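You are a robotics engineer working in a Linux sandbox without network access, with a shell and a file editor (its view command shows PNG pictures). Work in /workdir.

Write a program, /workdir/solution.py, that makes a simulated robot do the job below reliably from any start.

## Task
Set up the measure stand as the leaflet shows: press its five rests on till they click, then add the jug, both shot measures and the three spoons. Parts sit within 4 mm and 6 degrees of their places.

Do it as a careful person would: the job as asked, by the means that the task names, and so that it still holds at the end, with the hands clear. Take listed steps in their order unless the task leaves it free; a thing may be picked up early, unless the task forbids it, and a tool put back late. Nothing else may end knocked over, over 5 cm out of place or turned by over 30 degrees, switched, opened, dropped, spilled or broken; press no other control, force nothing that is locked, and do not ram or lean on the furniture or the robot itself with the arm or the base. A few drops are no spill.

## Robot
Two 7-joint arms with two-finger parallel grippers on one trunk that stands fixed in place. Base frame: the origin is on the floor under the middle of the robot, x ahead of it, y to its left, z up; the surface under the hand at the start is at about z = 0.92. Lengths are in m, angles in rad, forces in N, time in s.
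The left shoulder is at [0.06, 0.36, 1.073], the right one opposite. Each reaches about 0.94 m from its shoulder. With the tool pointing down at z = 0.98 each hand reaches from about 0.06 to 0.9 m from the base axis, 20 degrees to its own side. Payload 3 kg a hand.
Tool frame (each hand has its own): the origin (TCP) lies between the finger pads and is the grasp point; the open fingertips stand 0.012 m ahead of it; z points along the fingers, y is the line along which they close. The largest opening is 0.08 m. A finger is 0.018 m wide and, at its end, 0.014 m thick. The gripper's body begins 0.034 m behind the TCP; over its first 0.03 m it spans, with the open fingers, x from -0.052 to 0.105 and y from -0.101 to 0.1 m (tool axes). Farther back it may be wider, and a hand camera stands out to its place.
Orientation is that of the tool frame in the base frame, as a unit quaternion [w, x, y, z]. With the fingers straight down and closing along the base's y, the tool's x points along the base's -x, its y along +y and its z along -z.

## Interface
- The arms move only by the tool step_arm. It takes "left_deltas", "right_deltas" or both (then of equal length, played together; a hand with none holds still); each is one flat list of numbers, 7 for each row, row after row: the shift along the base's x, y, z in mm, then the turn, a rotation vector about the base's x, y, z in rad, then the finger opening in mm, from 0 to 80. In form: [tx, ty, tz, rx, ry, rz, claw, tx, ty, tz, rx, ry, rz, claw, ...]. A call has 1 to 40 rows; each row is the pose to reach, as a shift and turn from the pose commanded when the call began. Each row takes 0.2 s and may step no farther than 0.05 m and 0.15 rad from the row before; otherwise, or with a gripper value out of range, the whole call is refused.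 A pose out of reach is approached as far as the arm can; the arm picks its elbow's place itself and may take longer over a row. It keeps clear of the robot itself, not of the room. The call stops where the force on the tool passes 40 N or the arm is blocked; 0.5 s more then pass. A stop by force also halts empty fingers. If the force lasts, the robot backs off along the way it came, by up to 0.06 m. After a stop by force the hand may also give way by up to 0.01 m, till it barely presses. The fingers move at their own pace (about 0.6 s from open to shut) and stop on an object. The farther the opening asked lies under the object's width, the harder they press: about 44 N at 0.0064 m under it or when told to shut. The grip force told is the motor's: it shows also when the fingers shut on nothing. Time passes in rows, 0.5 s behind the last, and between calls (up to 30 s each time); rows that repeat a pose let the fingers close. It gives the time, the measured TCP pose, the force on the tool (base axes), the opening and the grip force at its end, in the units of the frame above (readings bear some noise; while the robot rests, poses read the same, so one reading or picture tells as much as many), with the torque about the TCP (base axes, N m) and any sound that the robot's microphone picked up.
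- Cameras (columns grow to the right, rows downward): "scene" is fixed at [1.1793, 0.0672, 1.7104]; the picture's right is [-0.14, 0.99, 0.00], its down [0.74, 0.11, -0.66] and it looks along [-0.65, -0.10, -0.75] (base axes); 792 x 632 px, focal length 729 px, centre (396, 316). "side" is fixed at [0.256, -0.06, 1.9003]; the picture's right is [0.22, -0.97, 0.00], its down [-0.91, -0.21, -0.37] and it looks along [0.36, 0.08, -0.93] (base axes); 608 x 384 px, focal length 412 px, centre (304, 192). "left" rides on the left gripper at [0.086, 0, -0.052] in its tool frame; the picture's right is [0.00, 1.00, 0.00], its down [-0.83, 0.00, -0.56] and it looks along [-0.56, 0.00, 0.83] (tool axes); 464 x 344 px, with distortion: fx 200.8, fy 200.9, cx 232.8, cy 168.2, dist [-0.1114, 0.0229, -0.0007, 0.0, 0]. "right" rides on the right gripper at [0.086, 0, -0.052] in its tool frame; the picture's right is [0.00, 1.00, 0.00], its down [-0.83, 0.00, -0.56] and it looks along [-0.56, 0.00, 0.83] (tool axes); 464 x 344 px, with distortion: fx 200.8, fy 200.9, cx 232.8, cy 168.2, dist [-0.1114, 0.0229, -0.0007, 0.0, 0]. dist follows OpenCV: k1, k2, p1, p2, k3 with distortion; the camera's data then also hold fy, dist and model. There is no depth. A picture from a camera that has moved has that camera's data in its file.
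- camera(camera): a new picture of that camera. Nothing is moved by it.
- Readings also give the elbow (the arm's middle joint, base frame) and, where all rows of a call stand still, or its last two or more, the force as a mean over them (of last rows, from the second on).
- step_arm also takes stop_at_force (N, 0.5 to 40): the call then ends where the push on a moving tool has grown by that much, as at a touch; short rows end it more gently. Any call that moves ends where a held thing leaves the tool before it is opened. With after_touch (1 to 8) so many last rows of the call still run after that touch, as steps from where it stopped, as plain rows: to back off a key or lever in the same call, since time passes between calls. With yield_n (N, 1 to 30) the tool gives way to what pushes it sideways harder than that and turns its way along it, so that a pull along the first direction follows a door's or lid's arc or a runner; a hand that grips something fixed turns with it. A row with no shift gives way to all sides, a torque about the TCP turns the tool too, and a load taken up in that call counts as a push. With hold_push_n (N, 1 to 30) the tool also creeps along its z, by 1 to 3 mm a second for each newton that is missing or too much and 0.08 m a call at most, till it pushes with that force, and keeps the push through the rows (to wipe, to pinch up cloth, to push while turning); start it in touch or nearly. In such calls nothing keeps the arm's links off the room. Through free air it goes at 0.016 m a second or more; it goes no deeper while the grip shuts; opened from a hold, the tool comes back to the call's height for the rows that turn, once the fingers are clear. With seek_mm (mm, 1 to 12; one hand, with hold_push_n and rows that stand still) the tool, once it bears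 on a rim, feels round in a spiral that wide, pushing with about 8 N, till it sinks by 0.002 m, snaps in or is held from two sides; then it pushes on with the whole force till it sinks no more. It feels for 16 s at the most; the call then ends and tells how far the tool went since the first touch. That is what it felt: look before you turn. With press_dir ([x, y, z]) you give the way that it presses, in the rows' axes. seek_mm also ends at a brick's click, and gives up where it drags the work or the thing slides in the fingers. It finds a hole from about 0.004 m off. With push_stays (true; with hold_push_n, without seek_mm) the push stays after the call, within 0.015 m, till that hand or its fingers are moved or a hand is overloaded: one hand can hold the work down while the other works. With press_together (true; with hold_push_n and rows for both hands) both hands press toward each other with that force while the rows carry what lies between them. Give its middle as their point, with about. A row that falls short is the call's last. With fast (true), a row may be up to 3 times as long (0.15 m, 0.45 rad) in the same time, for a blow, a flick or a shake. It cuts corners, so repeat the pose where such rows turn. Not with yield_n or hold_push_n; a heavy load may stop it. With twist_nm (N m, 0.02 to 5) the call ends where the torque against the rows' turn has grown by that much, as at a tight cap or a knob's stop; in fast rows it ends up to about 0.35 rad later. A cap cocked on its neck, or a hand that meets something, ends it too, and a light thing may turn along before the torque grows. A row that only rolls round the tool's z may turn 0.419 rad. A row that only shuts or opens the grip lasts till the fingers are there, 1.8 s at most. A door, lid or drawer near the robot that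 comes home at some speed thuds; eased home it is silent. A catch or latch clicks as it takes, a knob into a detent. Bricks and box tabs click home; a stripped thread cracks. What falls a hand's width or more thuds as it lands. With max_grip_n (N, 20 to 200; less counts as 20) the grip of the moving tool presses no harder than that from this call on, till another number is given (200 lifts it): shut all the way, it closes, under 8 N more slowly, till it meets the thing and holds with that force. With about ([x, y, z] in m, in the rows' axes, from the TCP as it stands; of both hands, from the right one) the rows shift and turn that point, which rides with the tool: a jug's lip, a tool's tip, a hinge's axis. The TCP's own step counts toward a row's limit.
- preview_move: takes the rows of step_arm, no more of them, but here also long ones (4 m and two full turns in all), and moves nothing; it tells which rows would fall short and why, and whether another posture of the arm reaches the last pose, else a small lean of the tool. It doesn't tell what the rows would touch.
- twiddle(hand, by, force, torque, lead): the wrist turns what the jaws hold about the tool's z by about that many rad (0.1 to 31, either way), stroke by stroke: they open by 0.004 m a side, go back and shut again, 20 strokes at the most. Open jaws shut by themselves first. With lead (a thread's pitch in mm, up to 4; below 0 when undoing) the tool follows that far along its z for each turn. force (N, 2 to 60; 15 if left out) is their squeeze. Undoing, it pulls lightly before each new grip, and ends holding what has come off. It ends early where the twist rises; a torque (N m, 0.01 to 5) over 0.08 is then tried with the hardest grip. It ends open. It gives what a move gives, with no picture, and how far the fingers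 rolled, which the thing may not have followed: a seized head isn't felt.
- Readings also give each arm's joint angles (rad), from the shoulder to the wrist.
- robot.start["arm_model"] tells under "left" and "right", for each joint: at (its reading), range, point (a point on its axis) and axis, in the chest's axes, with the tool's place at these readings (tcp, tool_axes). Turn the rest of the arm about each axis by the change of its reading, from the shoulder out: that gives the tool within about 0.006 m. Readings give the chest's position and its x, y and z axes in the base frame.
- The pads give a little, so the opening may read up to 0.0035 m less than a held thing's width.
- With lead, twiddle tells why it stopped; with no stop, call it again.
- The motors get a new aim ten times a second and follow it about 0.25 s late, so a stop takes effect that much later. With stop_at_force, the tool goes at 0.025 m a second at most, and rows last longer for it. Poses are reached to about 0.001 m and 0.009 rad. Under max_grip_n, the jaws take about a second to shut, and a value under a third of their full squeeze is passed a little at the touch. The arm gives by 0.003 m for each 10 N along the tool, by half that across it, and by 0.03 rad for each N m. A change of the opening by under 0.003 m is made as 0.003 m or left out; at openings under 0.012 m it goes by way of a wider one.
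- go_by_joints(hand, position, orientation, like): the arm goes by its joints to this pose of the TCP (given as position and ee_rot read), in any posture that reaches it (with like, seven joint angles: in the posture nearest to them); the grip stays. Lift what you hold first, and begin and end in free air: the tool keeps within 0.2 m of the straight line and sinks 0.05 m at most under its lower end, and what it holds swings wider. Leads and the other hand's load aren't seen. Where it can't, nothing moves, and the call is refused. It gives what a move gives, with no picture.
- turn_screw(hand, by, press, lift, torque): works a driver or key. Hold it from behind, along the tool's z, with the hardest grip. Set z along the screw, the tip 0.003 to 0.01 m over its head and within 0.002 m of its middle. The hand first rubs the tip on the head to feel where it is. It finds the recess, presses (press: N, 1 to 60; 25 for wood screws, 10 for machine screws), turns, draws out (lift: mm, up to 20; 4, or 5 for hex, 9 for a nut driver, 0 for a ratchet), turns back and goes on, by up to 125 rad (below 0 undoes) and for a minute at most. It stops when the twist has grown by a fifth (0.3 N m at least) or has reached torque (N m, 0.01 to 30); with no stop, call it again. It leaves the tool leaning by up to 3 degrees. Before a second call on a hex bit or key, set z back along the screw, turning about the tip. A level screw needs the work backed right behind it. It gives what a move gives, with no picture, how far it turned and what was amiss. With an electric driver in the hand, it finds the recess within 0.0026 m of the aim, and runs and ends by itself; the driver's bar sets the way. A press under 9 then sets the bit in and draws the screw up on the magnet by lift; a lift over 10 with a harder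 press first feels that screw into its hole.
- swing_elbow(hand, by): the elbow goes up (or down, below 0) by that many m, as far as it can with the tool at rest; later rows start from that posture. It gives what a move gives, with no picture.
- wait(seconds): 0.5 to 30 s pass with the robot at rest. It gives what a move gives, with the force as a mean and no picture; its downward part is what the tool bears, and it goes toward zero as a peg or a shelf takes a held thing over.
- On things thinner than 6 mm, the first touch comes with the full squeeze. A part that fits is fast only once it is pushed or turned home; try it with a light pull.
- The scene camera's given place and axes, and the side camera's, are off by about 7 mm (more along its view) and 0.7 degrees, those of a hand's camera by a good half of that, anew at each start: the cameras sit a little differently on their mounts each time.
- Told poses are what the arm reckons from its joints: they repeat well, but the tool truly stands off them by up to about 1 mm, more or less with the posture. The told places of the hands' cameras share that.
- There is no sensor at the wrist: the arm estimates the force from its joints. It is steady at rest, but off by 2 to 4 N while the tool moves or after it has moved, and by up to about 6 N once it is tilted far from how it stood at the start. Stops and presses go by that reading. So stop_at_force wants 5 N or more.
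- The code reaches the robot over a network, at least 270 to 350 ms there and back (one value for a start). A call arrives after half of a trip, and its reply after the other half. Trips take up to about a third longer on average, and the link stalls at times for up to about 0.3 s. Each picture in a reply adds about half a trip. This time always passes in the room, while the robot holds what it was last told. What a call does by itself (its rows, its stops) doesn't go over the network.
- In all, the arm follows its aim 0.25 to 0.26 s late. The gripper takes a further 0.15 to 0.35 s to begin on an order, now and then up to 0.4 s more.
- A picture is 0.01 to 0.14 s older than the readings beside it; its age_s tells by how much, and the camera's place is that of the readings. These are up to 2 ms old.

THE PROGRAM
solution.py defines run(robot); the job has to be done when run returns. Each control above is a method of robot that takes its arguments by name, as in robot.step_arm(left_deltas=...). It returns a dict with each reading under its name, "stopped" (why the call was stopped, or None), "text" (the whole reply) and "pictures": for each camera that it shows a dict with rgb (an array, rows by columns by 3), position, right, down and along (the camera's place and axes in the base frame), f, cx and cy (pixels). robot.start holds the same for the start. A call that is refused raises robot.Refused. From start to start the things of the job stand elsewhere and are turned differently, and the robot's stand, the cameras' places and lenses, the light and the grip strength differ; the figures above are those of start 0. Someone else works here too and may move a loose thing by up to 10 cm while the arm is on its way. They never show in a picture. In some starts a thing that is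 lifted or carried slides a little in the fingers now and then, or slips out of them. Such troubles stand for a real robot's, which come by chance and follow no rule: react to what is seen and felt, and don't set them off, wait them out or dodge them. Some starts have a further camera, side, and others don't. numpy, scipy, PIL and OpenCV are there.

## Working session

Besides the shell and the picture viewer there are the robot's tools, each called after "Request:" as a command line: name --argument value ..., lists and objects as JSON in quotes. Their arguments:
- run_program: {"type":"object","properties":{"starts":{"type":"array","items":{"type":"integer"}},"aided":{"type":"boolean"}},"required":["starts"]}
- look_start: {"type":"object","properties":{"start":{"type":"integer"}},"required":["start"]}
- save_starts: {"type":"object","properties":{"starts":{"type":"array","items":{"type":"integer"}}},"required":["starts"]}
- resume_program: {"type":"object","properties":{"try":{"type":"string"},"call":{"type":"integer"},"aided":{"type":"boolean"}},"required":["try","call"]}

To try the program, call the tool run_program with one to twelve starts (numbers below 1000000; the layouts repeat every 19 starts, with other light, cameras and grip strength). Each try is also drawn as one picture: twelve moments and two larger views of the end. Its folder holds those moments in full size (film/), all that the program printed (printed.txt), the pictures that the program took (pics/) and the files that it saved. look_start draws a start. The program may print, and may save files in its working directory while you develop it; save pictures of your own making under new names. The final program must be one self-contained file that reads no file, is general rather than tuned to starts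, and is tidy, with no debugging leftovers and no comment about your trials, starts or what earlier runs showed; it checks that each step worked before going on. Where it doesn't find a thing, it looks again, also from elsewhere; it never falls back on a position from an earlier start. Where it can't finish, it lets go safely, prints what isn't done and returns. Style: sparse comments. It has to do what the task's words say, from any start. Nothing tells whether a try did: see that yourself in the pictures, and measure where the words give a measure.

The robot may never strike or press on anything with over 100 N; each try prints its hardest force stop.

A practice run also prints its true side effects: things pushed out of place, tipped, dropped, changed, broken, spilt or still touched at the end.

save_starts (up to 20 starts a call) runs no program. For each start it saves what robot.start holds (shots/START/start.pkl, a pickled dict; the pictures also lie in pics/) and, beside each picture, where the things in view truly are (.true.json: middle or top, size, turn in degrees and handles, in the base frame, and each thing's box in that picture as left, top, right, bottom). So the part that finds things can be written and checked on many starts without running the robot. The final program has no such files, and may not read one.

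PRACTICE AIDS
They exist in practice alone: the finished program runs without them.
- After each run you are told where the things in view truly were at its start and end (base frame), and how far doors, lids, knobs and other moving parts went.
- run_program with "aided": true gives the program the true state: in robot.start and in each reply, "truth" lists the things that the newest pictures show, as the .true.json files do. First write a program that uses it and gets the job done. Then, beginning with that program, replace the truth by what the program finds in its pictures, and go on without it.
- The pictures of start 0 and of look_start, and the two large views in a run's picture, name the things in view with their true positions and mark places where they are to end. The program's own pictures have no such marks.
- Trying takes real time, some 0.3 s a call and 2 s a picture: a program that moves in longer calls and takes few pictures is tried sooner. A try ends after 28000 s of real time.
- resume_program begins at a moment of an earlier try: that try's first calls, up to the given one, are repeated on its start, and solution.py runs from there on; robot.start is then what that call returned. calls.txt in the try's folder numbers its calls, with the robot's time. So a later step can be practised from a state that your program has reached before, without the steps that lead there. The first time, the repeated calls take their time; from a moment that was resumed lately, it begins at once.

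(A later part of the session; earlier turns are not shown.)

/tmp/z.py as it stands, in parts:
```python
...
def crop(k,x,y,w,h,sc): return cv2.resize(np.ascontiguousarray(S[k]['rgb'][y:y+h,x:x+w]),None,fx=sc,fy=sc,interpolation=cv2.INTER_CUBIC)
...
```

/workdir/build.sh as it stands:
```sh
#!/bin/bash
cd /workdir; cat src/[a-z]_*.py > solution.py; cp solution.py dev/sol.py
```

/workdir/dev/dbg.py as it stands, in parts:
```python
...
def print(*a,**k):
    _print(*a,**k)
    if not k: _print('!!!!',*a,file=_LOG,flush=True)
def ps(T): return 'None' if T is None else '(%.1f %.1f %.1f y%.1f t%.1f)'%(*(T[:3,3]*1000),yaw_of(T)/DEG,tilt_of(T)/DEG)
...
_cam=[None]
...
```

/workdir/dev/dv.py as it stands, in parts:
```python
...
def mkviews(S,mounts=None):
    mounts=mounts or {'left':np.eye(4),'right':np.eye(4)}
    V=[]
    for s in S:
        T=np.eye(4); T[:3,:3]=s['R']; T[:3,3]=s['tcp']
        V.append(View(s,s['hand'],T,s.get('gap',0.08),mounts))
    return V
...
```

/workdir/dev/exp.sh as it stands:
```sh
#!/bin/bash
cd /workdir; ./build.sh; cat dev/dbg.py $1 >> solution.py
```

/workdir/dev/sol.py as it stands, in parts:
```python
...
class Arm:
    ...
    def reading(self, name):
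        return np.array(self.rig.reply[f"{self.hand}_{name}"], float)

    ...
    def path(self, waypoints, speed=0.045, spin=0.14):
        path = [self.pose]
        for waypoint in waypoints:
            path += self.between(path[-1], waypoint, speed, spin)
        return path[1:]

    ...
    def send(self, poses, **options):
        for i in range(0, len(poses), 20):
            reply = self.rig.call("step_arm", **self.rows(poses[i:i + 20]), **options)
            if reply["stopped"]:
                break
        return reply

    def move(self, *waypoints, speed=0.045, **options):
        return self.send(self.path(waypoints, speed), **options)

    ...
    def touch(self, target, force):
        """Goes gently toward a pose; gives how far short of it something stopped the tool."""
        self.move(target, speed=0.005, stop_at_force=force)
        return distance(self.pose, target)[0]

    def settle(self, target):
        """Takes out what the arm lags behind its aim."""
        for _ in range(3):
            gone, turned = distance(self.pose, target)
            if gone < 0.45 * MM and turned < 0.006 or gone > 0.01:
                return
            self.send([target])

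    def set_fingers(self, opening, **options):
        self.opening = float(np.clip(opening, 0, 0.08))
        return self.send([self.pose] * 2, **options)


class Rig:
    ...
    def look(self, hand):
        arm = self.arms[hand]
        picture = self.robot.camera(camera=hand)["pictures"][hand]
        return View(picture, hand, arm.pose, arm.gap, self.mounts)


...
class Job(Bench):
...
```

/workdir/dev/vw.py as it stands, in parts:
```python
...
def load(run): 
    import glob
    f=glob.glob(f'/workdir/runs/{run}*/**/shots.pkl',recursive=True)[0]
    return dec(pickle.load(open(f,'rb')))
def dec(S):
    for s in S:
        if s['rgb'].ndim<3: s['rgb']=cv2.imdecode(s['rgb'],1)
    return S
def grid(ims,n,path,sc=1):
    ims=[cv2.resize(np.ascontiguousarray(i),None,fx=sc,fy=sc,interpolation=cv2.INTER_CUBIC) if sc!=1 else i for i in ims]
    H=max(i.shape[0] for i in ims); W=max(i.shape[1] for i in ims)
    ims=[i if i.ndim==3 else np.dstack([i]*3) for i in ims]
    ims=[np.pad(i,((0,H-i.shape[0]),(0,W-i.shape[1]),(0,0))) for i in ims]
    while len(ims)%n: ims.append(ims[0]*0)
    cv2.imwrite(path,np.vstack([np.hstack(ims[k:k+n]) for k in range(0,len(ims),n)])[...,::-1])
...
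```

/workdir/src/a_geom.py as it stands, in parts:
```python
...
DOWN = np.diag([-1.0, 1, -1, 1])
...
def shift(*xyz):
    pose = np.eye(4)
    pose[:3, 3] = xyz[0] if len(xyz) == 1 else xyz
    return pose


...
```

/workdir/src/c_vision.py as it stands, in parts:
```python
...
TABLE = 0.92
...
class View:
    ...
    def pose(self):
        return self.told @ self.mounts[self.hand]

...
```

Request:
run_program --starts '[19,25]' --aided true

```text
start 19: the program ran to its end; ended at 1011 s after 607 calls; force stops 0; side effects: none; picture: runs/010_start19/film.png
truly, at the start (base frame, m): walnut measure stand middle [0.736, -0.148, 0.931], turned -90.0 degrees; measuring jug middle [0.591, 0.293, 0.974], turned 142.0 degrees; double shot measure middle [0.568, -0.073, 0.958], turned -113.0 degrees; single shot measure middle [0.815, 0.148, 0.933], turned 16.0 degrees; measuring tablespoon middle [0.7, 0.096, 0.925], turned -81.0 degrees; measuring teaspoon middle [0.592, 0.125, 0.923], turned -103.0 degrees; bar spoon middle [0.624, -0.171, 0.932], turned -90.0 degrees; brass fork rest middle [0.566, -0.15, 0.947], turned -93.0 degrees; brass fork rest middle [0.564, -0.195, 0.947], turned -93.0 degrees; large spoon cup middle [0.561, -0.25, 0.937], turned -93.0 degrees; small spoon cup middle [0.558, -0.31, 0.939], turned -93.0 degrees; notched handle rest middle [0.584, -0.377, 0.935], turned -3.0 degrees; narrow parts board middle [0.56, -0.285, 0.926], turned -93.0 degrees; vodka bottle cap middle [0.962, 0.125, 1.196], turned -82.0 degrees; ice tongs middle [0.608, -0.565, 0.931], turned -87.0 degrees; cocktail strainer middle [0.744, -0.439, 0.927], turned -82.0 degrees
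truly, at the end (base frame, m): walnut measure stand middle [0.737, -0.14, 0.931], turned -90.0 degrees; measuring jug middle [0.754, -0.013, 0.988], turned -88.0 degrees; double shot measure middle [0.776, -0.115, 0.972], turned -179.0 degrees; single shot measure middle [0.729, -0.153, 0.947], turned 30.0 degrees; measuring tablespoon middle [0.773, -0.238, 0.954], turned -90.0 degrees; measuring teaspoon middle [0.728, -0.238, 0.957], turned -90.0 degrees; bar spoon middle [0.685, -0.141, 0.963], turned -90.0 degrees; brass fork rest middle [0.686, -0.049, 0.953], turned -90.0 degrees; brass fork rest middle [0.685, -0.199, 0.953], turned -90.0 degrees; large spoon cup middle [0.774, -0.275, 0.943], turned -140.0 degrees; small spoon cup middle [0.727, -0.275, 0.945], turned -134.0 degrees; notched handle rest middle [0.751, -0.215, 0.951], turned -90.0 degrees; ice tongs middle [0.608, -0.565, 0.931], turned -87.0 degrees; lemon half middle [0.635, 0.627, 0.932], turned 50.0 degrees; lemon half middle [0.665, 0.575, 0.932], turned -90.0 degrees; side plate middle [0.665, 0.61, 0.93], turned -90.0 degrees
truly, parts that move: syrup pump slides from 0 (shut) to 20 (open) mm: -0 at the start, -0 to -0 on the way, -0 at the end
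The single measure: it is not where it was
The single measure: it is not where it was
The single measure: it is not where it was
The single measure: it is not where it was
The single measure: it is not where it was
The single measure: it is not where it was
The single measure: it is not where it was
The single measure: it is not where it was
The single measure: it is not where it was
The single measure: it is not where it was
The single measure: it is not where it was
The stand is set up.

start 25: the program ran to its end; ended at 4748 s after 2850 calls; force stops 0; side effects: none; picture: runs/010_start25/film.png
truly, at the start (base frame, m): walnut measure stand middle [0.736, 0.052, 0.931], turned -90.0 degrees; measuring jug middle [0.589, 0.472, 0.974], turned 145.0 degrees; double shot measure middle [0.574, 0.13, 0.958], turned -102.0 degrees; single shot measure middle [0.741, 0.47, 0.933], turned 14.0 degrees; measuring tablespoon middle [0.76, 0.282, 0.925], turned -70.0 degrees; measuring teaspoon middle [0.607, 0.32, 0.923], turned -77.0 degrees; bar spoon middle [0.64, 0.039, 0.932], turned -95.0 degrees; brass fork rest middle [0.558, 0.067, 0.947], turned -90.0 degrees; brass fork rest middle [0.532, 0.015, 0.936], turned 141.0 degrees; large spoon cup middle [0.558, -0.033, 0.937], turned -90.0 degrees; small spoon cup middle [0.559, -0.093, 0.939], turned -90.0 degrees; notched handle rest middle [0.559, -0.173, 0.945], turned 0.0 degrees; narrow parts board middle [0.559, -0.068, 0.926], turned -90.0 degrees; ice tongs middle [0.608, -0.365, 0.931], turned -87.0 degrees; cocktail strainer middle [0.744, -0.239, 0.927], turned -82.0 degrees
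truly, at the end (base frame, m): walnut measure stand middle [0.62, -0.098, 0.946], turned -92.0 degrees; measuring jug middle [0.589, 0.472, 0.974], turned 145.0 degrees; double shot measure middle [0.573, 0.109, 0.943], turned -144.0 degrees; single shot measure middle [0.741, 0.47, 0.933], turned 14.0 degrees; measuring tablespoon middle [0.76, 0.282, 0.925], turned -70.0 degrees; measuring teaspoon middle [0.607, 0.32, 0.923], turned -77.0 degrees; bar spoon middle [0.619, 0.098, 0.932], turned -95.0 degrees; brass fork rest middle [0.578, -0.006, 0.981], turned -92.0 degrees; brass fork rest middle [0.573, -0.156, 0.981], turned -92.0 degrees; large spoon cup middle [0.559, -0.033, 0.937], turned -90.0 degrees; small spoon cup middle [0.558, -0.093, 0.939], turned -87.0 degrees; notched handle rest middle [0.636, -0.173, 0.962], turned -92.0 degrees; mixing glass middle [0.685, -0.58, 0.985], turned -90.0 degrees; ice tongs middle [0.608, -0.365, 0.931], turned -87.0 degrees
truly, parts that move: syrup pump slides from 0 (shut) to 20 (open) mm: -0 at the start, -0 to -0 on the way, -0 at the end
On the way to a viewpoint: the left arm fell short
On the way to a viewpoint: the right arm fell short
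On the way to a viewpoint: the right arm fell short
On the way to a viewpoint: the right arm fell short
On the way to a viewpoint: the right arm fell short
On the way to a viewpoint: the left arm fell short
On the way to a viewpoint: the right arm fell short
On the way to a viewpoint: the right arm fell short
On the way to a viewpoint: the left arm fell short
On the way to a viewpoint: the right arm fell short
On the way to a viewpoint: the left arm fell short
On the way to a viewpoint: the left arm fell short
On the way to a viewpoint: the right arm fell short
On the way to a viewpoint: the left arm fell short
On the way to a viewpoint: the right arm fell short
On the way to a viewpoint: the left arm fell short
On the way to a viewpoint: the left arm fell short
On the way to a viewpoint: the right arm fell short
Stopped: the small cup would not go in its place
Not done: small cup, large cup, tablespoon, teaspoon, bar spoon, single measure, double measure, jug
```

```bash
cd /workdir && cut -c1-210 runs/010_start19/log.txt | awk '!/not where it was/ || c++<2' | head -150
```

```text
  24 stand right (735.7 -147.4 919.2 y0.1 t0.0)
  84 stand left (738.3 -151.8 920.6 y0.6 t0.0)
 136 search #32 board (-179.4 -130.0 -1.5 y-3.1 t0.0) fo(-173.6 2.5 10.6 y-1.1 t0.2) fo(-176.0 -41.2 8.8 y4.0 t1.6) ha(-158.9 -240.2 12.6 y-175.0 t89.1) sm(-181.7 -155.7 6.3 y-0.1 t1.1) la(-178.4 -96.2 6.4 y-15
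 176 examine fork rest r #35 0.74 (-173.2 3.9 7.2 y-2.5 t0.4) err[-1, 0, 0] ty-93.0 tt0 
 176 FINAL fork rest r c0.6 (-172.9 4.0 46.1 y-2.5 t0.4) -> (-52.0 90.0 52.9 y0.0 t0.0) w6/18
 191   held #37 gap 5.3 0.46 err[-1, 1, 0] ty-89.0 tt1 
 191   stand #37 True 0.67 (-2.2 4.4 -1.4 y-0.8 t0.0)
 199     . r {'hold_push_n': 30, 'seek_mm': 4} (-55.0 89.9 53.3 y0.4 t0.5) F [2.1, -0.6, 0.3] it sank and bears again, or is held from two sides; the commanded pose snap [[-0.0032, -0.0004, -0.008]]
 199   pressed [-3.  -0.1  0.4]
 211 examine fork rest r #40 0.79 (-172.6 -47.5 7.7 y-2.9 t0.1) err[-1, 1, -1] ty-93.0 tt0 
 211 FINAL fork rest r c0.6 (-172.6 -47.5 46.6 y-2.9 t0.1) -> (-52.0 -60.0 52.9 y0.0 t0.0) w6/18
 232   held #42 gap 5.6 0.38 err[-1, 0, -2] ty-90.0 tt1 
 232   stand #42 True 0.71 (-1.1 1.0 -0.2 y1.0 t0.1)
 244     . r {'hold_push_n': 30, 'seek_mm': 4} (-53.9 -59.9 52.3 y0.2 t0.3) F [-3.0, -1.1, 1.4] it sank and bears again, or is held from two sides; the commanded pose snap [[-0.0019, 0.0, -0.0081]]
 244   pressed [-1.9  0.1 -0.6]
 256 examine handle rest r #45 0.88 (-156.4 -245.0 14.8 y-175.1 t90.7) err[-1, 0, -1] ty-3.0 tt90 
 256 MOVE handle rest r c6.6 (-150.3 -204.2 25.6 y-94.0 t21.4) -> (-332.5 13.7 42.2 y-40.1 t68.0) w28/33
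 284   held #47 gap 27.3 0.38 err[-1, 1, -1] ty-39.0 tt4 
 287     . r {'stop_at_force': 6} (-332.6 13.6 43.1 y-39.8 t67.9) F [-1.4, 0.8, 1.6] the force on the tool changed by as much as was asked; the commanded p  
 287   down [-0.  -0.1  0.9] F [-1.4  0.8  1.6]
 300 examine handle rest r #50 0.92 (-338.6 18.8 0.1 y50.1 t2.2) err[0, 0, -1] ty-39.0 tt0 
 300 FINAL handle rest r c0.4 (-339.2 19.3 21.9 y50.1 t2.2) -> (14.0 -75.0 35.9 y0.0 t0.0) w14/26
 320   held #52 gap 14.0 0.23 err[0, 0, -1] ty-89.0 tt1 
 320   stand #52 True 0.78 (-0.8 0.3 0.4 y-0.3 t0.1)
 340     . r {'hold_push_n': 30, 'seek_mm': 4} (13.8 -75.3 36.2 y0.3 t0.3) F [-1.3, -4.3, 9.2]   [[0.0, -0.0001, -0.0001]]
 342     . r {'stop_at_force': 36} (13.8 -75.2 35.2 y-0.1 t0.4) F [-8.7, -6.3, 28.8]  snap 
 342   pressed [-0.2 -0.2 -0.7]
 355 examine small cup r #55 0.90 (-177.4 -161.7 7.8 y-3.0 t1.0) err[0, 1, -2] ty-93.0 tt0 
 355 FINAL small cup r c0.3 (-177.7 -161.5 24.8 y44.3 t1.0) -> (-9.8 -135.0 31.0 y2.3 t0.0) w33/46
 375   held #57 gap 31.8 0.42 err[0, 0, -2] ty-134.0 tt2 
 375   stand #57 True 0.77 (0.9 0.3 -0.2 y-0.1 t0.1)
 398     . r {'hold_push_n': 30, 'seek_mm': 4} (-9.7 -132.9 31.6 y2.2 t0.4) F [0.2, -2.2, 8.3]   [[-0.0006, 0.0025, -0.0001]]
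 399     . r {'stop_at_force': 36} (-10.1 -133.1 30.6 y2.2 t1.2) F [-6.3, -1.2, 28.2]  snap 
 399   pressed [-0.3  1.9 -0.4]
 413 examine large cup r #60 0.89 (-174.9 -102.5 7.5 y165.4 t1.4) err[0, 1, -1] ty-93.0 tt0 
 413 FINAL large cup r c1.3 (-175.1 -102.1 25.6 y56.7 t11.4) -> (37.3 -135.0 32.1 y11.2 t12.0) w43/56
 432   held #62 gap 42.3 0.41 err[0, 0, -1] ty-138.0 tt2 
 432   stand #62 True 0.82 (2.4 2.0 0.2 y-1.3 t0.0)
 456     . r {'hold_push_n': 30, 'seek_mm': 4} (38.1 -129.7 32.1 y12.4 t12.6) F [-2.6, -5.2, 7.3]   [[0.0008, 0.0054, -0.0004]]
 457     . r {'stop_at_force': 36} (38.0 -130.3 30.9 y11.1 t12.8) F [-10.9, -7.0, 24.7]  snap 
 457   pressed [ 0.8  4.7 -1.2]
 473 examine tablespoon r #65 0.69 (-36.0 203.1 1.2 y8.8 t12.6) err[-1, 0, -2] ty-81.0 tt12 
 473 FINAL tablespoon r c7.7 (-44.5 240.1 22.4 y102.3 t16.3) -> (34.8 -102.6 50.7 y91.7 t19.9) w15/24
 494   held #67 gap 13.3 0.44 err[0, 1, -1] ty-91.0 tt1 
 494   stand #67 True 0.51 (0.2 1.3 -0.2 y0.4 t0.1)
 501     . r {'stop_at_force': 6} (34.9 -101.6 52.5 y91.8 t19.9) F [0.1, 1.8, 0.9] the force on the tool changed by as much as was asked; the commanded p  
 501   down [0.1 1.  1.9] F [0.1 1.8 0.9]
 514   stand #70 True 0.78 (-0.9 3.4 0.3 y0.2 t0.1)
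 514 examine tablespoon r #70 0.77 (36.7 -137.6 23.8 y-0.4 t1.0) err[-1, 0, -1] ty-90.0 tt0 astray 2.8 1.1
 514 FINAL tablespoon r c6.6 (35.5 -100.2 48.9 y89.8 t15.7) -> (35.7 -98.1 47.5 y90.0 t16.0) w15/24
 533   held #72 gap 13.3 0.45 err[0, 1, -1] ty-90.0 tt1 
 533   stand #72 True 0.88 (0.1 1.6 -0.6 y-0.0 t0.1)
 540     . r {'stop_at_force': 6} (35.6 -97.6 49.2 y90.0 t15.9) F [0.2, 0.6, 1.3] the force on the tool changed by as much as was asked; the commanded p  
 540   down [-0.1  0.5  1.7] F [0.2 0.6 1.3]
 553   stand #75 True 0.81 (0.1 -1.6 0.4 y0.0 t0.1)
 553 examine tablespoon r #75 0.74 (36.2 -133.0 23.7 y-0.5 t1.1) err[0, 1, -1] ty-90.0 tt0 astray 2.7 1.2
 565 examine teaspoon r #78 0.74 (-155.4 229.2 2.5 y-14.0 t10.3) err[-1, 1, -1] ty-103.0 tt9 
 565 FINAL teaspoon r c1.7 (-147.0 261.9 15.6 y75.9 t2.0) -> (-9.8 -104.1 47.6 y90.0 t12.0) w15/24
 590   held #80 gap 14.0 0.36 err[0, 0, 0] ty-90.0 tt3 
 590   stand #80 True 0.79 (0.6 1.2 0.1 y-0.1 t0.2)
 596   down [0.5 0.5 1.4] F [-1.1  1.3  4.5]
 609   stand #83 True 0.84 (-0.8 -1.2 -0.0 y0.1 t0.2)
 609 examine teaspoon r #83 0.79 (-9.4 -133.4 30.8 y-0.2 t1.0) err[-1, 1, 0] ty-90.0 tt0 astray 2.4 1.1
 619 examine bar spoon r #86 0.58 (-113.5 -31.3 10.3 y0.5 t0.9) err[-1, 1, -3] ty-90.0 tt0 
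 619 FINAL bar spoon r c1.9 (-113.6 -26.4 16.5 y90.5 t7.2) -> (-52.0 4.0 46.2 y90.0 t8.0) w4/18
 639   held #88 gap 3.2 0.46 err[0, 0, -2] ty-90.0 tt0 
 639   stand #88 True 0.82 (0.3 0.2 -0.1 y-0.0 t0.1)
 645   down [ 0.2 -0.2  0.6] F [1.3 0.4 3. ]
 660   stand #91 True 0.80 (0.5 -0.3 -0.3 y0.2 t0.0)
 660 examine bar spoon r #91 0.74 (-52.7 -0.4 41.1 y-0.4 t0.7) err[0, 2, -3] ty-90.0 tt1 astray 1.4 0.8
 679 examine single measure l #94 0.70 (74.3 286.5 4.5 y1.0 t0.6) err[-2, -1, 4] ty16.0 tt0 
 679 FINAL single measure l c3.2 (74.5 286.7 30.4 y-61.7 t24.1) -> (-8.0 -12.0 39.9 y-47.8 t24.0) w37/50
 684   hover #95 False 0.56
!!!! The single measure: it is not where it was
 693 examine single measure l #98 0.75 (74.1 286.8 4.5 y3.0 t0.6) err[-3, 0, 4] ty16.0 tt0 
 693 FINAL single measure l c4.1 (74.4 286.9 30.4 y-52.6 t23.8) -> (-8.0 -12.0 39.9 y-40.8 t24.0) w37/50
 697   hover #99 False 0.73
!!!! The single measure: it is not where it was
 706 examine single measure l #102 0.76 (73.7 286.9 4.7 y2.7 t0.7) err[-3, 0, 4] ty16.0 tt0 
 706 FINAL single measure l c3.1 (74.0 286.9 30.6 y-55.8 t23.6) -> (-8.0 -12.0 39.9 y-43.6 t24.0) w37/50
 710   hover #103 False 0.74
 719 examine single measure l #106 0.75 (74.2 286.9 4.4 y3.0 t0.6) err[-2, 0, 4] ty16.0 tt0 
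 719 FINAL single measure l c4.1 (74.5 286.9 30.3 y-64.2 t23.8) -> (-8.0 -12.0 39.9 y-37.3 t24.0) w37/50
 723   hover #107 False 0.73
 733 examine single measure l #110 0.78 (73.9 286.8 4.4 y3.3 t0.7) err[-3, 0, 4] ty16.0 tt0 
 733 FINAL single measure l c3.1 (74.1 286.9 30.3 y-59.1 t24.0) -> (-8.0 -12.0 39.9 y-47.6 t24.0) w37/50
 737   hover #111 False 0.73
 746 examine single measure l #114 0.75 (74.0 286.6 4.3 y1.9 t0.8) err[-3, 0, 4] ty16.0 tt0 
 746 FINAL single measure l c3.1 (74.4 286.7 30.3 y-60.3 t23.8) -> (-8.0 -12.0 39.9 y-47.4 t24.0) w37/50
 750   hover #115 False 0.74
 759 examine single measure l #118 0.75 (73.9 286.6 4.6 y2.3 t0.6) err[-3, 0, 4] ty16.0 tt0 
 759 FINAL single measure l c3.1 (74.2 286.7 30.5 y-58.6 t23.8) -> (-8.0 -12.0 39.9 y-46.1 t24.0) w37/50
 763   hover #119 False 0.73
 773 examine single measure l #122 0.80 (73.9 287.0 4.7 y3.1 t0.6) err[-3, 0, 4] ty16.0 tt0 
 773 FINAL single measure l c4.2 (74.2 287.0 30.6 y-62.0 t23.7) -> (-8.0 -12.0 39.9 y-50.3 t24.0) w37/50
 777   hover #123 False 0.75
 786 examine single measure l #126 0.76 (73.8 286.8 4.7 y7.0 t0.6) err[-3, 0, 4] ty16.0 tt0 
 786 FINAL single measure l c3.1 (74.1 286.9 30.6 y-53.7 t23.7) -> (-8.0 -12.0 39.9 y-45.8 t24.0) w37/50
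 790   hover #127 False 0.75
 799 examine single measure l #130 0.72 (73.7 286.9 4.8 y7.3 t0.9) err[-3, 0, 4] ty16.0 tt0 
 799 FINAL single measure l c4.2 (74.2 286.9 30.7 y-58.1 t23.5) -> (-8.0 -12.0 39.9 y-50.5 t24.0) w37/50
 803   hover #131 False 0.75
 812 examine single measure l #134 0.73 (73.9 286.9 4.4 y9.1 t0.7) err[-3, 0, 4] ty16.0 tt0 
 812 FINAL single measure l c3.1 (74.2 287.0 30.3 y-63.1 t24.0) -> (-8.0 -12.0 39.9 y-42.3 t24.0) w37/50
 817   hover #135 False 0.76
 826 examine single measure l #138 0.69 (74.3 286.5 4.3 y0.9 t0.9) err[-2, -1, 4] ty16.0 tt0 
 826 FINAL single measure l c4.2 (74.6 286.8 30.2 y-63.2 t24.4) -> (-8.0 -12.0 39.9 y-49.3 t24.0) w37/50
 830   hover #139 True 0.39
 848   held #140 gap 35.7 0.41 err[-1, 0, 4] ty30.0 tt1 
 848   stand #140 True 0.62 (-0.2 2.1 2.2 y-0.5 t0.4)
 852     . l {'stop_at_force': 6} (-7.5 -12.3 49.5 y-49.1 t23.8) F [1.7, -2.5, 1.6] the force on the tool changed by as much as was asked; the commanded p  
 857     . l {'hold_push_n': 8, 'seek_mm': 4} (-8.6 -15.7 41.9 y-49.1 t24.3) F [2.5, -3.6, 1.8] it sank and bears again, or is held from two sides; the commanded pose  [[-0.0011, -0.0033, -0.0077]]
 857   down [-0.6 -3.7  2. ] F [ 2.5 -3.6  1.8]
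 868   stand #143 True 0.68 (-1.4 -1.2 0.7 y0.6 t0.1)
 868 examine single measure l #143 0.76 (-9.0 -12.5 15.2 y15.3 t0.9) err[-2, 2, 3] ty30.0 tt0 astray 1.7 0.9
 889 examine double measure r #146 0.80 (-168.8 64.9 -1.7 y-10.2 t0.6) err[-1, 0, -1] ty-113.0 tt0 
 889 FINAL double measure r c0.9 (-168.2 64.9 60.6 y73.4 t0.6) -> (40.0 25.0 76.3 y8.5 t0.0) w37/50
 910   held #148 gap 36.7 0.56 err[1, 0, -1] ty-179.0 tt0 
 910   stand #148 True 0.83 (1.1 -1.4 -2.0 y-0.3 t0.0)
 916   down [-0.5 -0.2 -0.9] F [0.3 0.7 2.3]
 927   stand #151 True 0.81 (0.3 -0.2 -0.8 y0.0 t0.1)
 927 examine double measure r #151 0.77 (38.0 25.0 13.9 y-80.7 t0.9) err[0, 0, -1] ty-179.0 tt0 astray 1.4 0.9
 944 examine jug l #154 0.67 (-168.9 446.7 7.0 y-127.7 t0.7) err[-8, 4, 4] ty142.0 tt0 
 944 FINAL jug l c1.5 (-121.3 443.3 103.2 y-92.7 t6.4) -> (-11.5 144.3 110.1 y35.0 t6.5) w2/20
 950   hover #155 True 0.36
 969   held #156 gap 3.5 0.33 err[1, -8, 4] ty-90.0 tt1 
 969   stand #156 True 0.75 (-0.1 -1.9 0.9 y0.1 t0.1)
 972     . l {'stop_at_force': 6} (-11.4 144.1 114.8 y34.9 t7.1) F [3.1, -0.6, 0.9] the force on the tool changed by as much as was asked; the commanded p  
 989     . l {'hold_push_n': 8, 'seek_mm': 4} (-11.1 143.0 113.5 y38.7 t7.5) F [-1.2, -1.9, 6.9]   [[0.0004, -0.0017, -0.001]]
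 989   down [ 0.4 -1.3  3.4] F [-1.2 -1.9  6.9]
1003   stand #159 True 0.63 (-0.8 1.9 2.1 y0.1 t0.1)
1003 examine jug l #159 0.64 (16.6 104.6 14.7 y3.2 t0.2) err[-2, -6, 3] ty-88.0 tt0 astray 1.0 3.3
!!!! The stand is set up.
1010 end real 1057 cpu 69 pics 159
```

```bash
cd /workdir && cut -c1-210 runs/010_start25/log.txt | head -60; tail -1 runs/010_start25/log.txt
```

```text
  25 stand right (737.1 51.7 919.9 y0.3 t0.1)
  63 stand left (736.7 52.8 920.6 y0.3 t0.0)
 116 search #26 board (-177.9 -119.8 -1.7 y0.2 t0.0) fo(-178.6 15.3 7.3 y-0.9 t0.0) fo(-189.3 -47.7 16.5 y-120.7 t91.2) ha(-178.4 -225.3 8.0 y90.2 t0.9) sm(-178.3 -145.0 7.7 y2.2 t1.6) la(-178.4 -85.3 7.4 y-167
 164 examine fork rest l #29 0.77 (-178.8 16.0 8.4 y-0.9 t0.1) err[0, 1, 1] ty-90.0 tt0 
 164 FINAL fork rest l c0.6 (-178.8 16.1 47.3 y-0.9 t0.1) -> (-52.0 90.0 52.9 y0.0 t0.0) w6/18
 182   held #31 gap 5.5 0.27 err[-1, 1, 1] ty-90.0 tt1 
 182   stand #31 True 0.65 (-0.5 0.2 0.3 y-0.2 t0.1)
 205     . l {'hold_push_n': 30, 'seek_mm': 4} (-52.3 90.3 53.0 y-1.0 t0.5) F [4.5, 4.7, 7.5]   [[-0.0002, 0.0005, -0.001]]
 206     . l {'stop_at_force': 36} (-52.6 90.3 52.0 y-0.1 t0.6) F [-1.7, 7.7, 27.6]  snap 
 206   pressed [-0.6  0.3 -0.9]
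 220 examine fork rest l #34 0.77 (-188.0 -46.5 16.5 y-115.0 t89.3) err[0, 1, 2] ty56.0 tt90 
 220 MOVE fork rest l c3.1 (-200.3 -38.0 25.3 y-34.6 t31.7) -> (-316.8 -42.3 17.0 y-34.6 t31.0) w17/29
 238   held #36 gap 15.8 0.33 err[0, 0, 1] ty73.0 tt93 
 241     . l {'stop_at_force': 6} (-316.1 -42.5 18.0 y-34.2 t31.1) F [1.1, 2.4, 0.2] the force on the tool changed by as much as was asked; the commanded p  
 241   down [ 0.6 -0.2  1. ] F [1.1 2.4 0.2]
 254 examine fork rest l #39 0.82 (-306.5 -55.1 8.4 y29.3 t90.4) err[0, 1, 1] ty-124.0 tt90 
 254 MOVE fork rest l c4.0 (-324.8 -42.7 16.9 y-34.0 t31.4) -> (-313.1 -44.7 23.1 y-34.0 t55.0) w17/29
 280   held #41 gap 15.8 0.02 err[1, -1, 0] ty-73.0 tt4 
 284   down [ 0.3 -0.4 -1.4] F [2.1 4.3 1.1]
 307 examine fork rest r #44 0.74 (-319.8 -40.6 -1.0 y15.8 t0.3) err[-1, 0, 0] ty-73.0 tt0 
 307 FINAL fork rest r c0.7 (-319.9 -40.7 37.9 y15.8 t0.3) -> (-52.0 -60.0 52.9 y0.0 t0.0) w6/18
 325   held #46 gap 5.5 0.51 err[1, 0, 0] ty-90.0 tt1 
 325   stand #46 True 0.71 (1.0 0.3 -0.5 y0.0 t0.1)
 348     . r {'hold_push_n': 30, 'seek_mm': 4} (-52.6 -59.7 52.7 y-1.2 t0.4) F [-0.1, -0.4, 3.7]   [[-0.0007, 0.0, -0.0006]]
 349     . r {'stop_at_force': 36} (-52.5 -59.5 51.8 y-0.5 t0.6) F [-3.3, -5.2, 24.4]  snap 
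 349   pressed [-0.5  0.5 -1.1]
 363 examine handle rest r #49 0.93 (-178.5 -226.2 8.0 y90.2 t0.8) err[0, 0, 0] ty0.0 tt0 
 363 FINAL handle rest r c1.1 (-178.7 -226.3 29.9 y90.2 t0.8) -> (14.0 -75.0 35.9 y0.0 t0.0) w14/26
 383   held #51 gap 13.9 0.42 err[0, 0, 0] ty-90.0 tt1 
 383   stand #51 True 0.84 (0.4 -0.1 -0.1 y-0.4 t0.1)
 406     . r {'hold_push_n': 30, 'seek_mm': 4} (13.2 -74.3 36.9 y-0.9 t0.3) F [2.6, -0.1, 5.6]   [[-0.0008, 0.0003, -0.0001]]
 408     . r {'stop_at_force': 36} (12.9 -74.2 35.7 y-0.1 t0.3) F [3.9, -0.7, 21.7]  snap 
 408   pressed [-1.1  0.8 -0.2]
 421 LOSE small cup 0.17
 421 examine small cup r #54 0.17 None  
 421 MISSING ['small cup']
 466 LOSE small cup 0.23
 466 examine small cup r #61 0.23 None  
 475 LOSE small cup 0.22
 475 examine small cup r #64 0.22 None  
 475 search #64 board (-176.0 -121.9 -1.4 y0.4 t0.2) smNone la(-178.7 -87.2 7.4 y-167.5 t0.4) ta(34.0 194.5 2.1 y20.7 t12.5) te(-124.8 232.2 2.2 y13.2 t9.3) ba(-97.3 -15.1 10.7 y-4.5 t1.4) si(1.0 416.9 0.3 y-0.
 562 LOSE small cup 0.16
 562 examine small cup l #91 0.16 None  
 562 search #91 board (-176.0 -121.9 -1.4 y0.4 t0.2) smNone la(-178.7 -87.2 7.4 y-167.5 t0.4) ta(34.0 194.5 2.1 y20.7 t12.5) te(-124.8 232.2 2.2 y13.2 t9.3) ba(-97.3 -15.1 10.7 y-4.5 t1.4) si(1.0 416.9 0.3 y-0.
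 562 MISSING ['small cup']
 584 LOSE small cup 0.17
 584 examine small cup l #98 0.17 None  
 593 LOSE small cup 0.16
 593 examine small cup l #101 0.16 None  
 613 LOSE small cup 0.22
 613 examine small cup r #104 0.22 None  
 622 LOSE small cup 0.23
 622 examine small cup r #107 0.23 None  
 622 search #107 board (-176.0 -121.9 -1.4 y0.4 t0.2) smNone la(-178.7 -87.2 7.4 y-167.5 t0.4) ta(34.0 194.5 2.1 y20.7 t12.5) te(-124.8 232.2 2.2 y13.2 t9.3) ba(-97.3 -15.1 10.7 y-4.5 t1.4) si(1.0 416.9 0.3 y-0
 726 LOSE small cup 0.16
 726 examine small cup l #137 0.16 None  
 726 search #137 board (-176.0 -121.9 -1.4 y0.4 t0.2) smNone la(-178.7 -87.2 7.4 y-167.5 t0.4) ta(34.0 194.5 2.1 y20.7 t12.5) te(-124.8 232.2 2.2 y13.2 t9.3) ba(-97.3 -15.1 10.7 y-4.5 t1.4) si(1.0 416.9 0.3 y-0
 726 MISSING ['small cup']
 749 LOSE small cup 0.14
 749 examine small cup l #144 0.14 None  
4748 end real 3682 cpu 295 pics 1304
```

```bash
cd /workdir && export OMP_NUM_THREADS=1; cat >> dev/dv.py <<'EOF'
from vw import dec
_cache={}
def shots(run,lo=0,hi=None):
    import pickle
    if run not in _cache: _cache[run]=pickle.load(open(_g.glob(f'/workdir/runs/{run}*/shots.pkl')[0],'rb'))
    return _cache[run]
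def view(run,i,mounts=None):
    """i as in the log: #i is the i-th picture (1-based)"""
    s=dec([shots(run)[i-1]])[0]; v=mkviews([s],mounts or {k:m.copy() for k,m in s['mounts'].items()})[0]; v.s=s; return v
def views(run,idx,mounts=None):
    mounts=mounts or {k:m.copy() for k,m in shots(run)[idx[-1]-1]['mounts'].items()}
    return [view(run,i,mounts) for i in idx]
def pics(run,idx,n=4,sc=0.8,crop=None):
    ims=[]
    for i in idx:
        im=dec([shots(run)[i-1]])[0]['rgb'].copy()
        if crop: im=im[crop[1]:crop[3],crop[0]:crop[2]].copy()
        cv2.putText(im,str(i),(5,20),0,0.6,(255,0,255),2); ims.append(im)
    grid(ims,n,'/workdir/v/a.png',sc)
EOF
python -c "
import sys; sys.path.insert(0,'dev')
from dv import *
pics('010_start25',[49,50,51,52,53,54,55,56],4,0.75)
for i in (51,52,53,54,58,100,200,400,800):
    print(i,[(t['name'][:8],t['centre']) for t in shots('010_start25')[i-1]['truth'] if t['name'][:5] in('walnu','small','notch','narro')])
"
```

```text
51 [('walnut m', [0.738, 0.053, 0.931]), ('small sp', [0.559, -0.093, 0.939]), ('notched ', [0.752, -0.021, 0.97]), ('narrow p', [0.559, -0.068, 0.926])]
52 [('walnut m', [0.581, -0.002, 1.003]), ('small sp', [0.559, -0.093, 0.939]), ('notched ', [0.595, -0.077, 1.022]), ('narrow p', [0.559, -0.068, 0.926])]
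53 [('walnut m', [0.581, -0.102, 0.996]), ('small sp', [0.559, -0.093, 0.939]), ('notched ', [0.594, -0.176, 1.019]), ('narrow p', [0.559, -0.068, 0.926])]
54 [('walnut m', [0.62, -0.098, 0.946]), ('small sp', [0.558, -0.093, 0.939]), ('notched ', [0.636, -0.173, 0.962]), ('narrow p', [0.559, -0.068, 0.926])]
58 [('walnut m', [0.62, -0.098, 0.946]), ('small sp', [0.558, -0.093, 0.939]), ('notched ', [0.636, -0.173, 0.962]), ('narrow p', [0.559, -0.068, 0.926])]
100 [('walnut m', [0.62, -0.098, 0.946]), ('small sp', [0.558, -0.093, 0.939]), ('notched ', [0.636, -0.173, 0.962]), ('narrow p', [0.559, -0.068, 0.926])]
200 [('walnut m', [0.62, -0.098, 0.946]), ('small sp', [0.558, -0.093, 0.939]), ('notched ', [0.636, -0.173, 0.962]), ('narrow p', [0.559, -0.068, 0.926])]
400 [('walnut m', [0.62, -0.098, 0.946]), ('small sp', [0.558, -0.093, 0.939]), ('notched ', [0.636, -0.173, 0.962])]
800 [('walnut m', [0.62, -0.098, 0.946]), ('small sp', [0.558, -0.093, 0.939]), ('notched ', [0.636, -0.173, 0.962]), ('narrow p', [0.559, -0.068, 0.926])]
```

View /workdir/v/a.png

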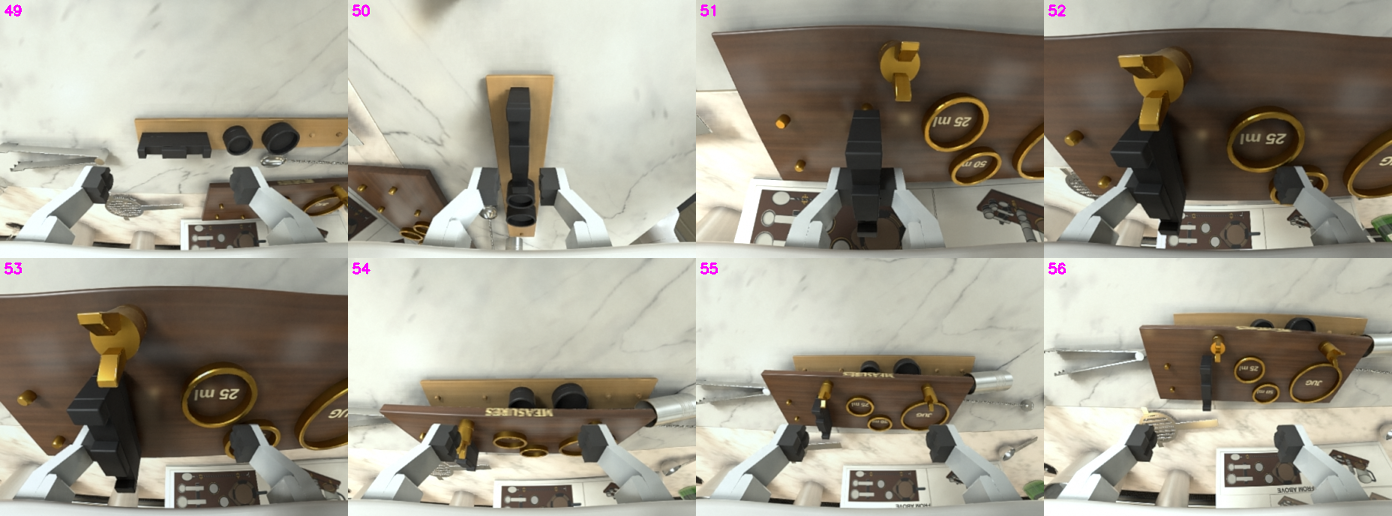

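```bash
cd /workdir && export OMP_NUM_THREADS=1; python -c "
import sys; sys.path.insert(0,'dev')
from dv import *
pics('010_start25',[50,51,52,53],2,2.2,(60,90,340,340))
"; awk '$0 ~ / (38[0-9]|39[0-9]|40[0-9]|41[0-9])\.[0-9]/' runs/010_start25/calls.txt | cut -c1-200 | head -30; head -5 runs/010_start25/calls.txt | cut -c1-300; ls runs/010_start25 runs/010_start25/film
```

```text
195 382.6 s step_arm
196 383.2 s camera
197 384.4 s step_arm
198 385.5 s step_arm
199 386.6 s step_arm
200 387.6 s step_arm
201 406.0 s step_arm
202 407.5 s step_arm
203 409.9 s step_arm
204 411.4 s step_arm
205 413.2 s step_arm
206 415.8 s step_arm
207 416.1 s camera
208 418.6 s step_arm
209 418.9 s camera
1 3.1 s step_arm
2 4.5 s step_arm
3 4.8 s camera
4 8.7 s step_arm
5 9.1 s camera
runs/010_start25:
calls.txt
film
film.png
log.txt
pics
printed.txt
shots.pkl
solution.py

runs/010_start25/film:
00_0s.png
01_80s.png
02_230s.png
03_478s.png
04_905s.png
05_1240s.png
06_1528s.png
07_2100s.png
08_2866s.png
09_3523s.png
10_4113s.png
11_4748s.png
```

View /workdir/v/a.png

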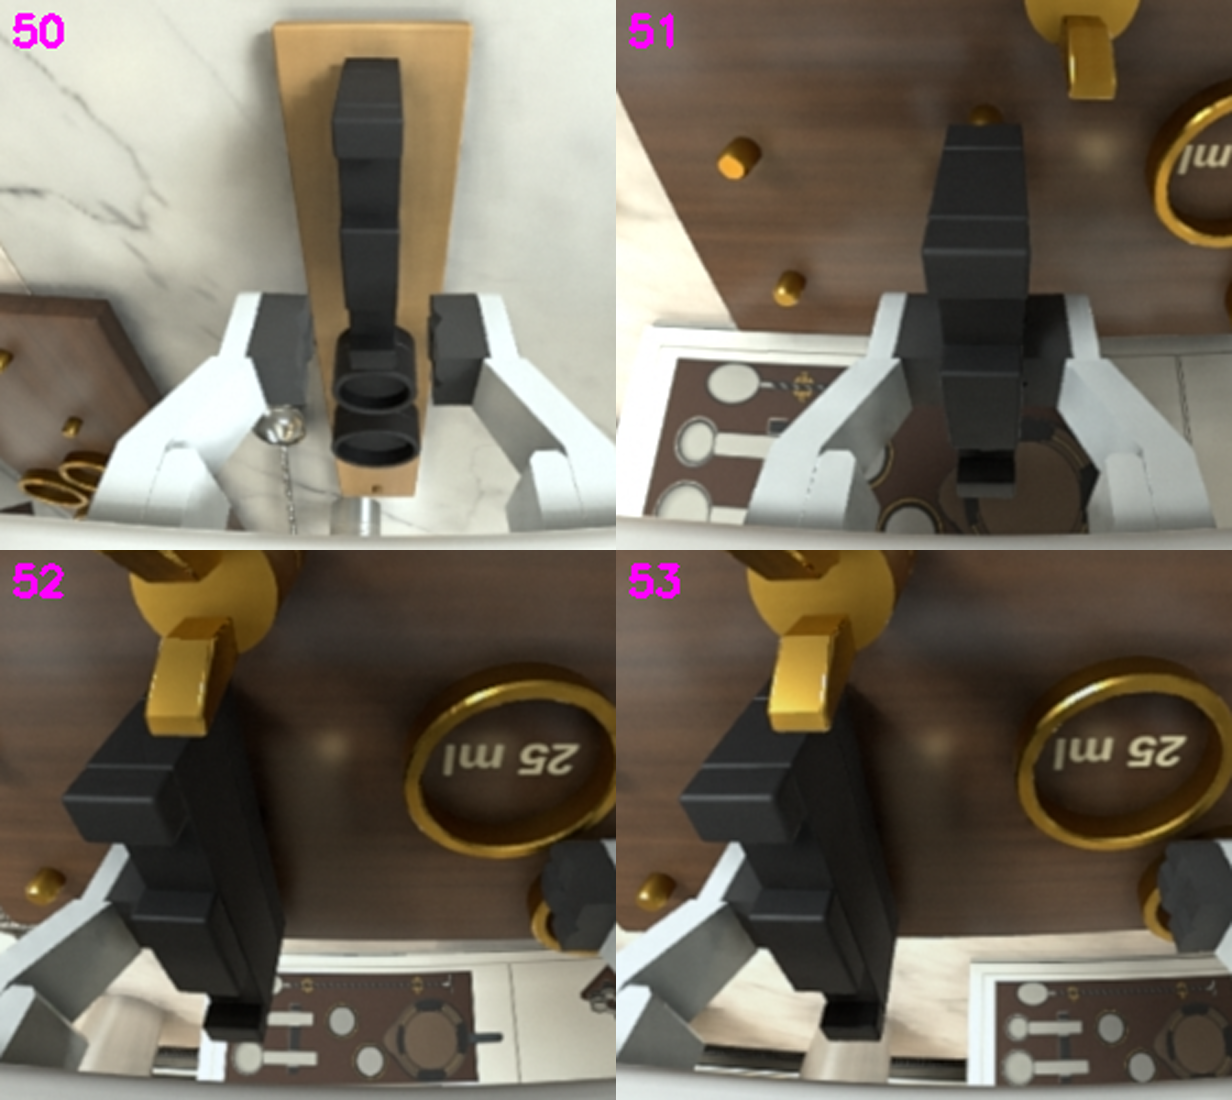

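```bash
cd /workdir && cat > /tmp/head.py <<'EOF'
class _R:
    def __init__(s,robot):
        s.r=robot; s.Refused=robot.Refused; s.start=dict(robot.start)
        s.start.setdefault('arm_model',{'left':{'point':[[0.06,0.36,0.0]]},'right':{'point':[[0.06,-0.36,0.0]]}})
    def __getattr__(s,k): return getattr(s.r,k)
def boot(robot):
    j=Job(_R(robot)); j.stand=j.anchor=shift(0,0,TABLE); return j
def st(tag,a): print(tag,ps(a.pose@DOWN),'F',a.reading('force'),'M',a.reading('moment'),'gap %.1f'%(a.gap*1000),'gf',a.reading('grasp_force'),a.rig.reply.get('heard') or '',(a.rig.reply['stopped'] or '')[:60])
def tru(j,hand,*names):
    j.rig.look(hand); print('   ',[(t['name'][:9],t['centre'],t['yaw'],t['tilt']) for t in _cam[0] if any(n in t['name'] for n in names)])
def fin(): _pk.dump(_SHOTS,open('shots.pkl','wb'))
EOF
cp /tmp/head.py dev/head.py
cat > /tmp/e.py <<'EOF'
def run(robot):
    j=boot(robot); a=j.rig.arms['right']; a.opening=0; st('start',a); tru(j,'right','walnut','notch')
    for o in (0.018,0.022,0.026,0.034):
        a.set_fingers(o); st('open',a); tru(j,'right','walnut','notch')
    p=a.pose
    for h in (0.003,0.008,0.02):
        a.move(shift(Z*h)@p,speed=0.004); st('up',a); tru(j,'right','walnut','notch')
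    fin()
EOF
dev/exp.sh "dev/head.py /tmp/e.py"
```

```text
(no output)
```

Request:
resume_program --try "010_start25" --call 202 --aided true

```text
start 25: the program ran to its end; ended at 423 s after 15 calls; force stops 0; side effects: ms bridge is still touched; picture: runs/011_start25/film.png
truly, at the start (base frame, m): walnut measure stand middle [0.736, 0.052, 0.931], turned -90.0 degrees; measuring jug middle [0.589, 0.472, 0.974], turned 145.0 degrees; double shot measure middle [0.574, 0.13, 0.958], turned -102.0 degrees; single shot measure middle [0.741, 0.47, 0.933], turned 14.0 degrees; measuring tablespoon middle [0.76, 0.282, 0.925], turned -70.0 degrees; measuring teaspoon middle [0.607, 0.32, 0.923], turned -77.0 degrees; bar spoon middle [0.64, 0.039, 0.932], turned -95.0 degrees; brass fork rest middle [0.558, 0.067, 0.947], turned -90.0 degrees; brass fork rest middle [0.532, 0.015, 0.936], turned 141.0 degrees; large spoon cup middle [0.558, -0.033, 0.937], turned -90.0 degrees; small spoon cup middle [0.559, -0.093, 0.939], turned -90.0 degrees; notched handle rest middle [0.559, -0.173, 0.945], turned 0.0 degrees; narrow parts board middle [0.559, -0.068, 0.926], turned -90.0 degrees; ice tongs middle [0.608, -0.365, 0.931], turned -87.0 degrees; cocktail strainer middle [0.744, -0.239, 0.927], turned -82.0 degrees
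truly, at the end (base frame, m): walnut measure stand middle [0.736, 0.043, 0.939], turned -91.0 degrees; measuring jug middle [0.589, 0.472, 0.974], turned 145.0 degrees; double shot measure middle [0.574, 0.13, 0.958], turned -102.0 degrees; single shot measure middle [0.741, 0.47, 0.933], turned 14.0 degrees; measuring tablespoon middle [0.76, 0.282, 0.925], turned -70.0 degrees; measuring teaspoon middle [0.607, 0.32, 0.923], turned -77.0 degrees; bar spoon middle [0.619, 0.098, 0.932], turned -95.0 degrees; brass fork rest middle [0.685, 0.135, 0.957], turned -91.0 degrees; brass fork rest middle [0.683, -0.015, 0.964], turned -91.0 degrees; large spoon cup middle [0.558, -0.033, 0.937], turned -90.0 degrees; small spoon cup middle [0.559, -0.093, 0.939], turned -90.0 degrees; notched handle rest middle [0.749, -0.031, 0.963], turned -91.0 degrees; measure stand leaflet middle [0.912, 0.05, 1.053], turned -90.0 degrees; narrow parts board middle [0.559, -0.068, 0.926], turned -90.0 degrees; cocktail strainer middle [0.744, -0.239, 0.927], turned -82.0 degrees; cocktail shaker middle [0.935, -0.265, 0.988], turned -90.0 degrees
truly, parts that move: syrup pump slides from 0 (shut) to 20 (open) mm: -0 at the start, -0 to -0 on the way, -0 at the end
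start (750.0 -21.2 956.2 y-0.5 t0.3) F [ 3.9 -0.7 21.7] M [-0.27  0.62 -0.19] gap 13.9 gf 35.9 snap 
    [('walnut me', [0.738, 0.054, 0.931], -91.0, 0), ('notched h', [0.75, -0.021, 0.951], -91.0, 0)]
open (749.9 -21.5 956.2 y-0.6 t0.4) F [-2.  -0.4 -2.3] M [-0.15 -0.04 -0.03] gap 18.0 gf 0.2  
    [('walnut me', [0.738, 0.051, 0.931], -91.0, 0), ('notched h', [0.75, -0.024, 0.951], -91.0, 0)]
open (750.3 -20.8 956.1 y-0.5 t0.5) F [-2.9  0.9 -1.1] M [-0.1  -0.06 -0.04] gap 22.1 gf 0.0  
    [('walnut me', [0.738, 0.05, 0.931], -91.0, 0), ('notched h', [0.751, -0.025, 0.951], -91.0, 0)]
open (750.5 -20.5 956.0 y-0.5 t0.5) F [-1.3  1.9 -1.5] M [-0.09 -0.16 -0.06] gap 25.9 gf 0.0  
    [('walnut me', [0.738, 0.049, 0.931], -91.0, 0), ('notched h', [0.751, -0.027, 0.951], -91.0, 0)]
open (750.5 -20.5 956.0 y-0.5 t0.3) F [-2.1  1.  -2.1] M [ 0.09 -0.15 -0.07] gap 33.6 gf 0.1  
    [('walnut me', [0.738, 0.045, 0.931], -91.0, 0), ('notched h', [0.751, -0.031, 0.951], -91.0, 0)]
up (750.5 -20.5 956.1 y-0.5 t0.1) F [ 1.8  1.  17.6] M [-0.28  0.36 -0.02] gap 33.6 gf 0.1  
    [('walnut me', [0.738, 0.045, 0.931], -91.0, 0), ('notched h', [0.751, -0.031, 0.951], -91.0, 0)]
up (750.5 -20.6 956.1 y-0.5 t0.0) F [5.4 0.4 5.6] M [-0.01  0.15 -0.02] gap 33.6 gf 0.0  
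    [('walnut me', [0.738, 0.045, 0.931], -91.0, 0), ('notched h', [0.751, -0.031, 0.951], -91.0, 0)]
up (748.6 -21.0 968.1 y-0.5 t0.9) F [ 0.7  0.2 -9.4] M [-0.45 -0.11 -0.07] gap 33.8 gf 0.1  
    [('walnut me', [0.736, 0.043, 0.939], -91.0, 3), ('notched h', [0.749, -0.031, 0.963], -91.0, 3)]
```

```bash
cd /workdir && cat > /tmp/e.py <<'EOF'
def sy(j):
    j.rig.look('right'); return np.array([t for t in _cam[0] if 'notch' in t['name']][0]['centre'])
def run(robot):
    j=boot(robot); a=j.rig.arms['right']; a.opening=0; st('start',a); p=a.pose
    def check(tag):
        c=sy(j); g=a.gap; f=a.reading('force'); a.set_fingers(0.024); d=(sy(j)-c)*1000
        print(tag,'z %.1f gap %.1f F'%(a.pose[2,3]*1000,g*1000),f,'moved',np.round(d),a.rig.clicked); return abs(d[1])>3
    a.touch(shift(-Z*0.02)@p,6); seat=a.pose
    if check('set down'): return fin()
    a.set_fingers(0); a.send([a.pose]*10,hold_push_n=30)
    if check('pressed'): return fin()
    for dz in (0,0.012,0.009,0.006,0.003,0.001,-0.001,-0.002):
        q=shift(Z*(dz-0.001))@seat
        a.move(shift(Z*0.015)@q); a.move(q); a.settle(q)
        a.set_fingers(0); a.send([a.pose]*10,hold_push_n=8,seek_mm=2); a.send([a.pose]*10,hold_push_n=30)
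        if check('dz %.0f'%(dz*1000)): return fin()
    fin()
EOF
dev/exp.sh "dev/head.py /tmp/e.py"
```

```text
(no output)
```

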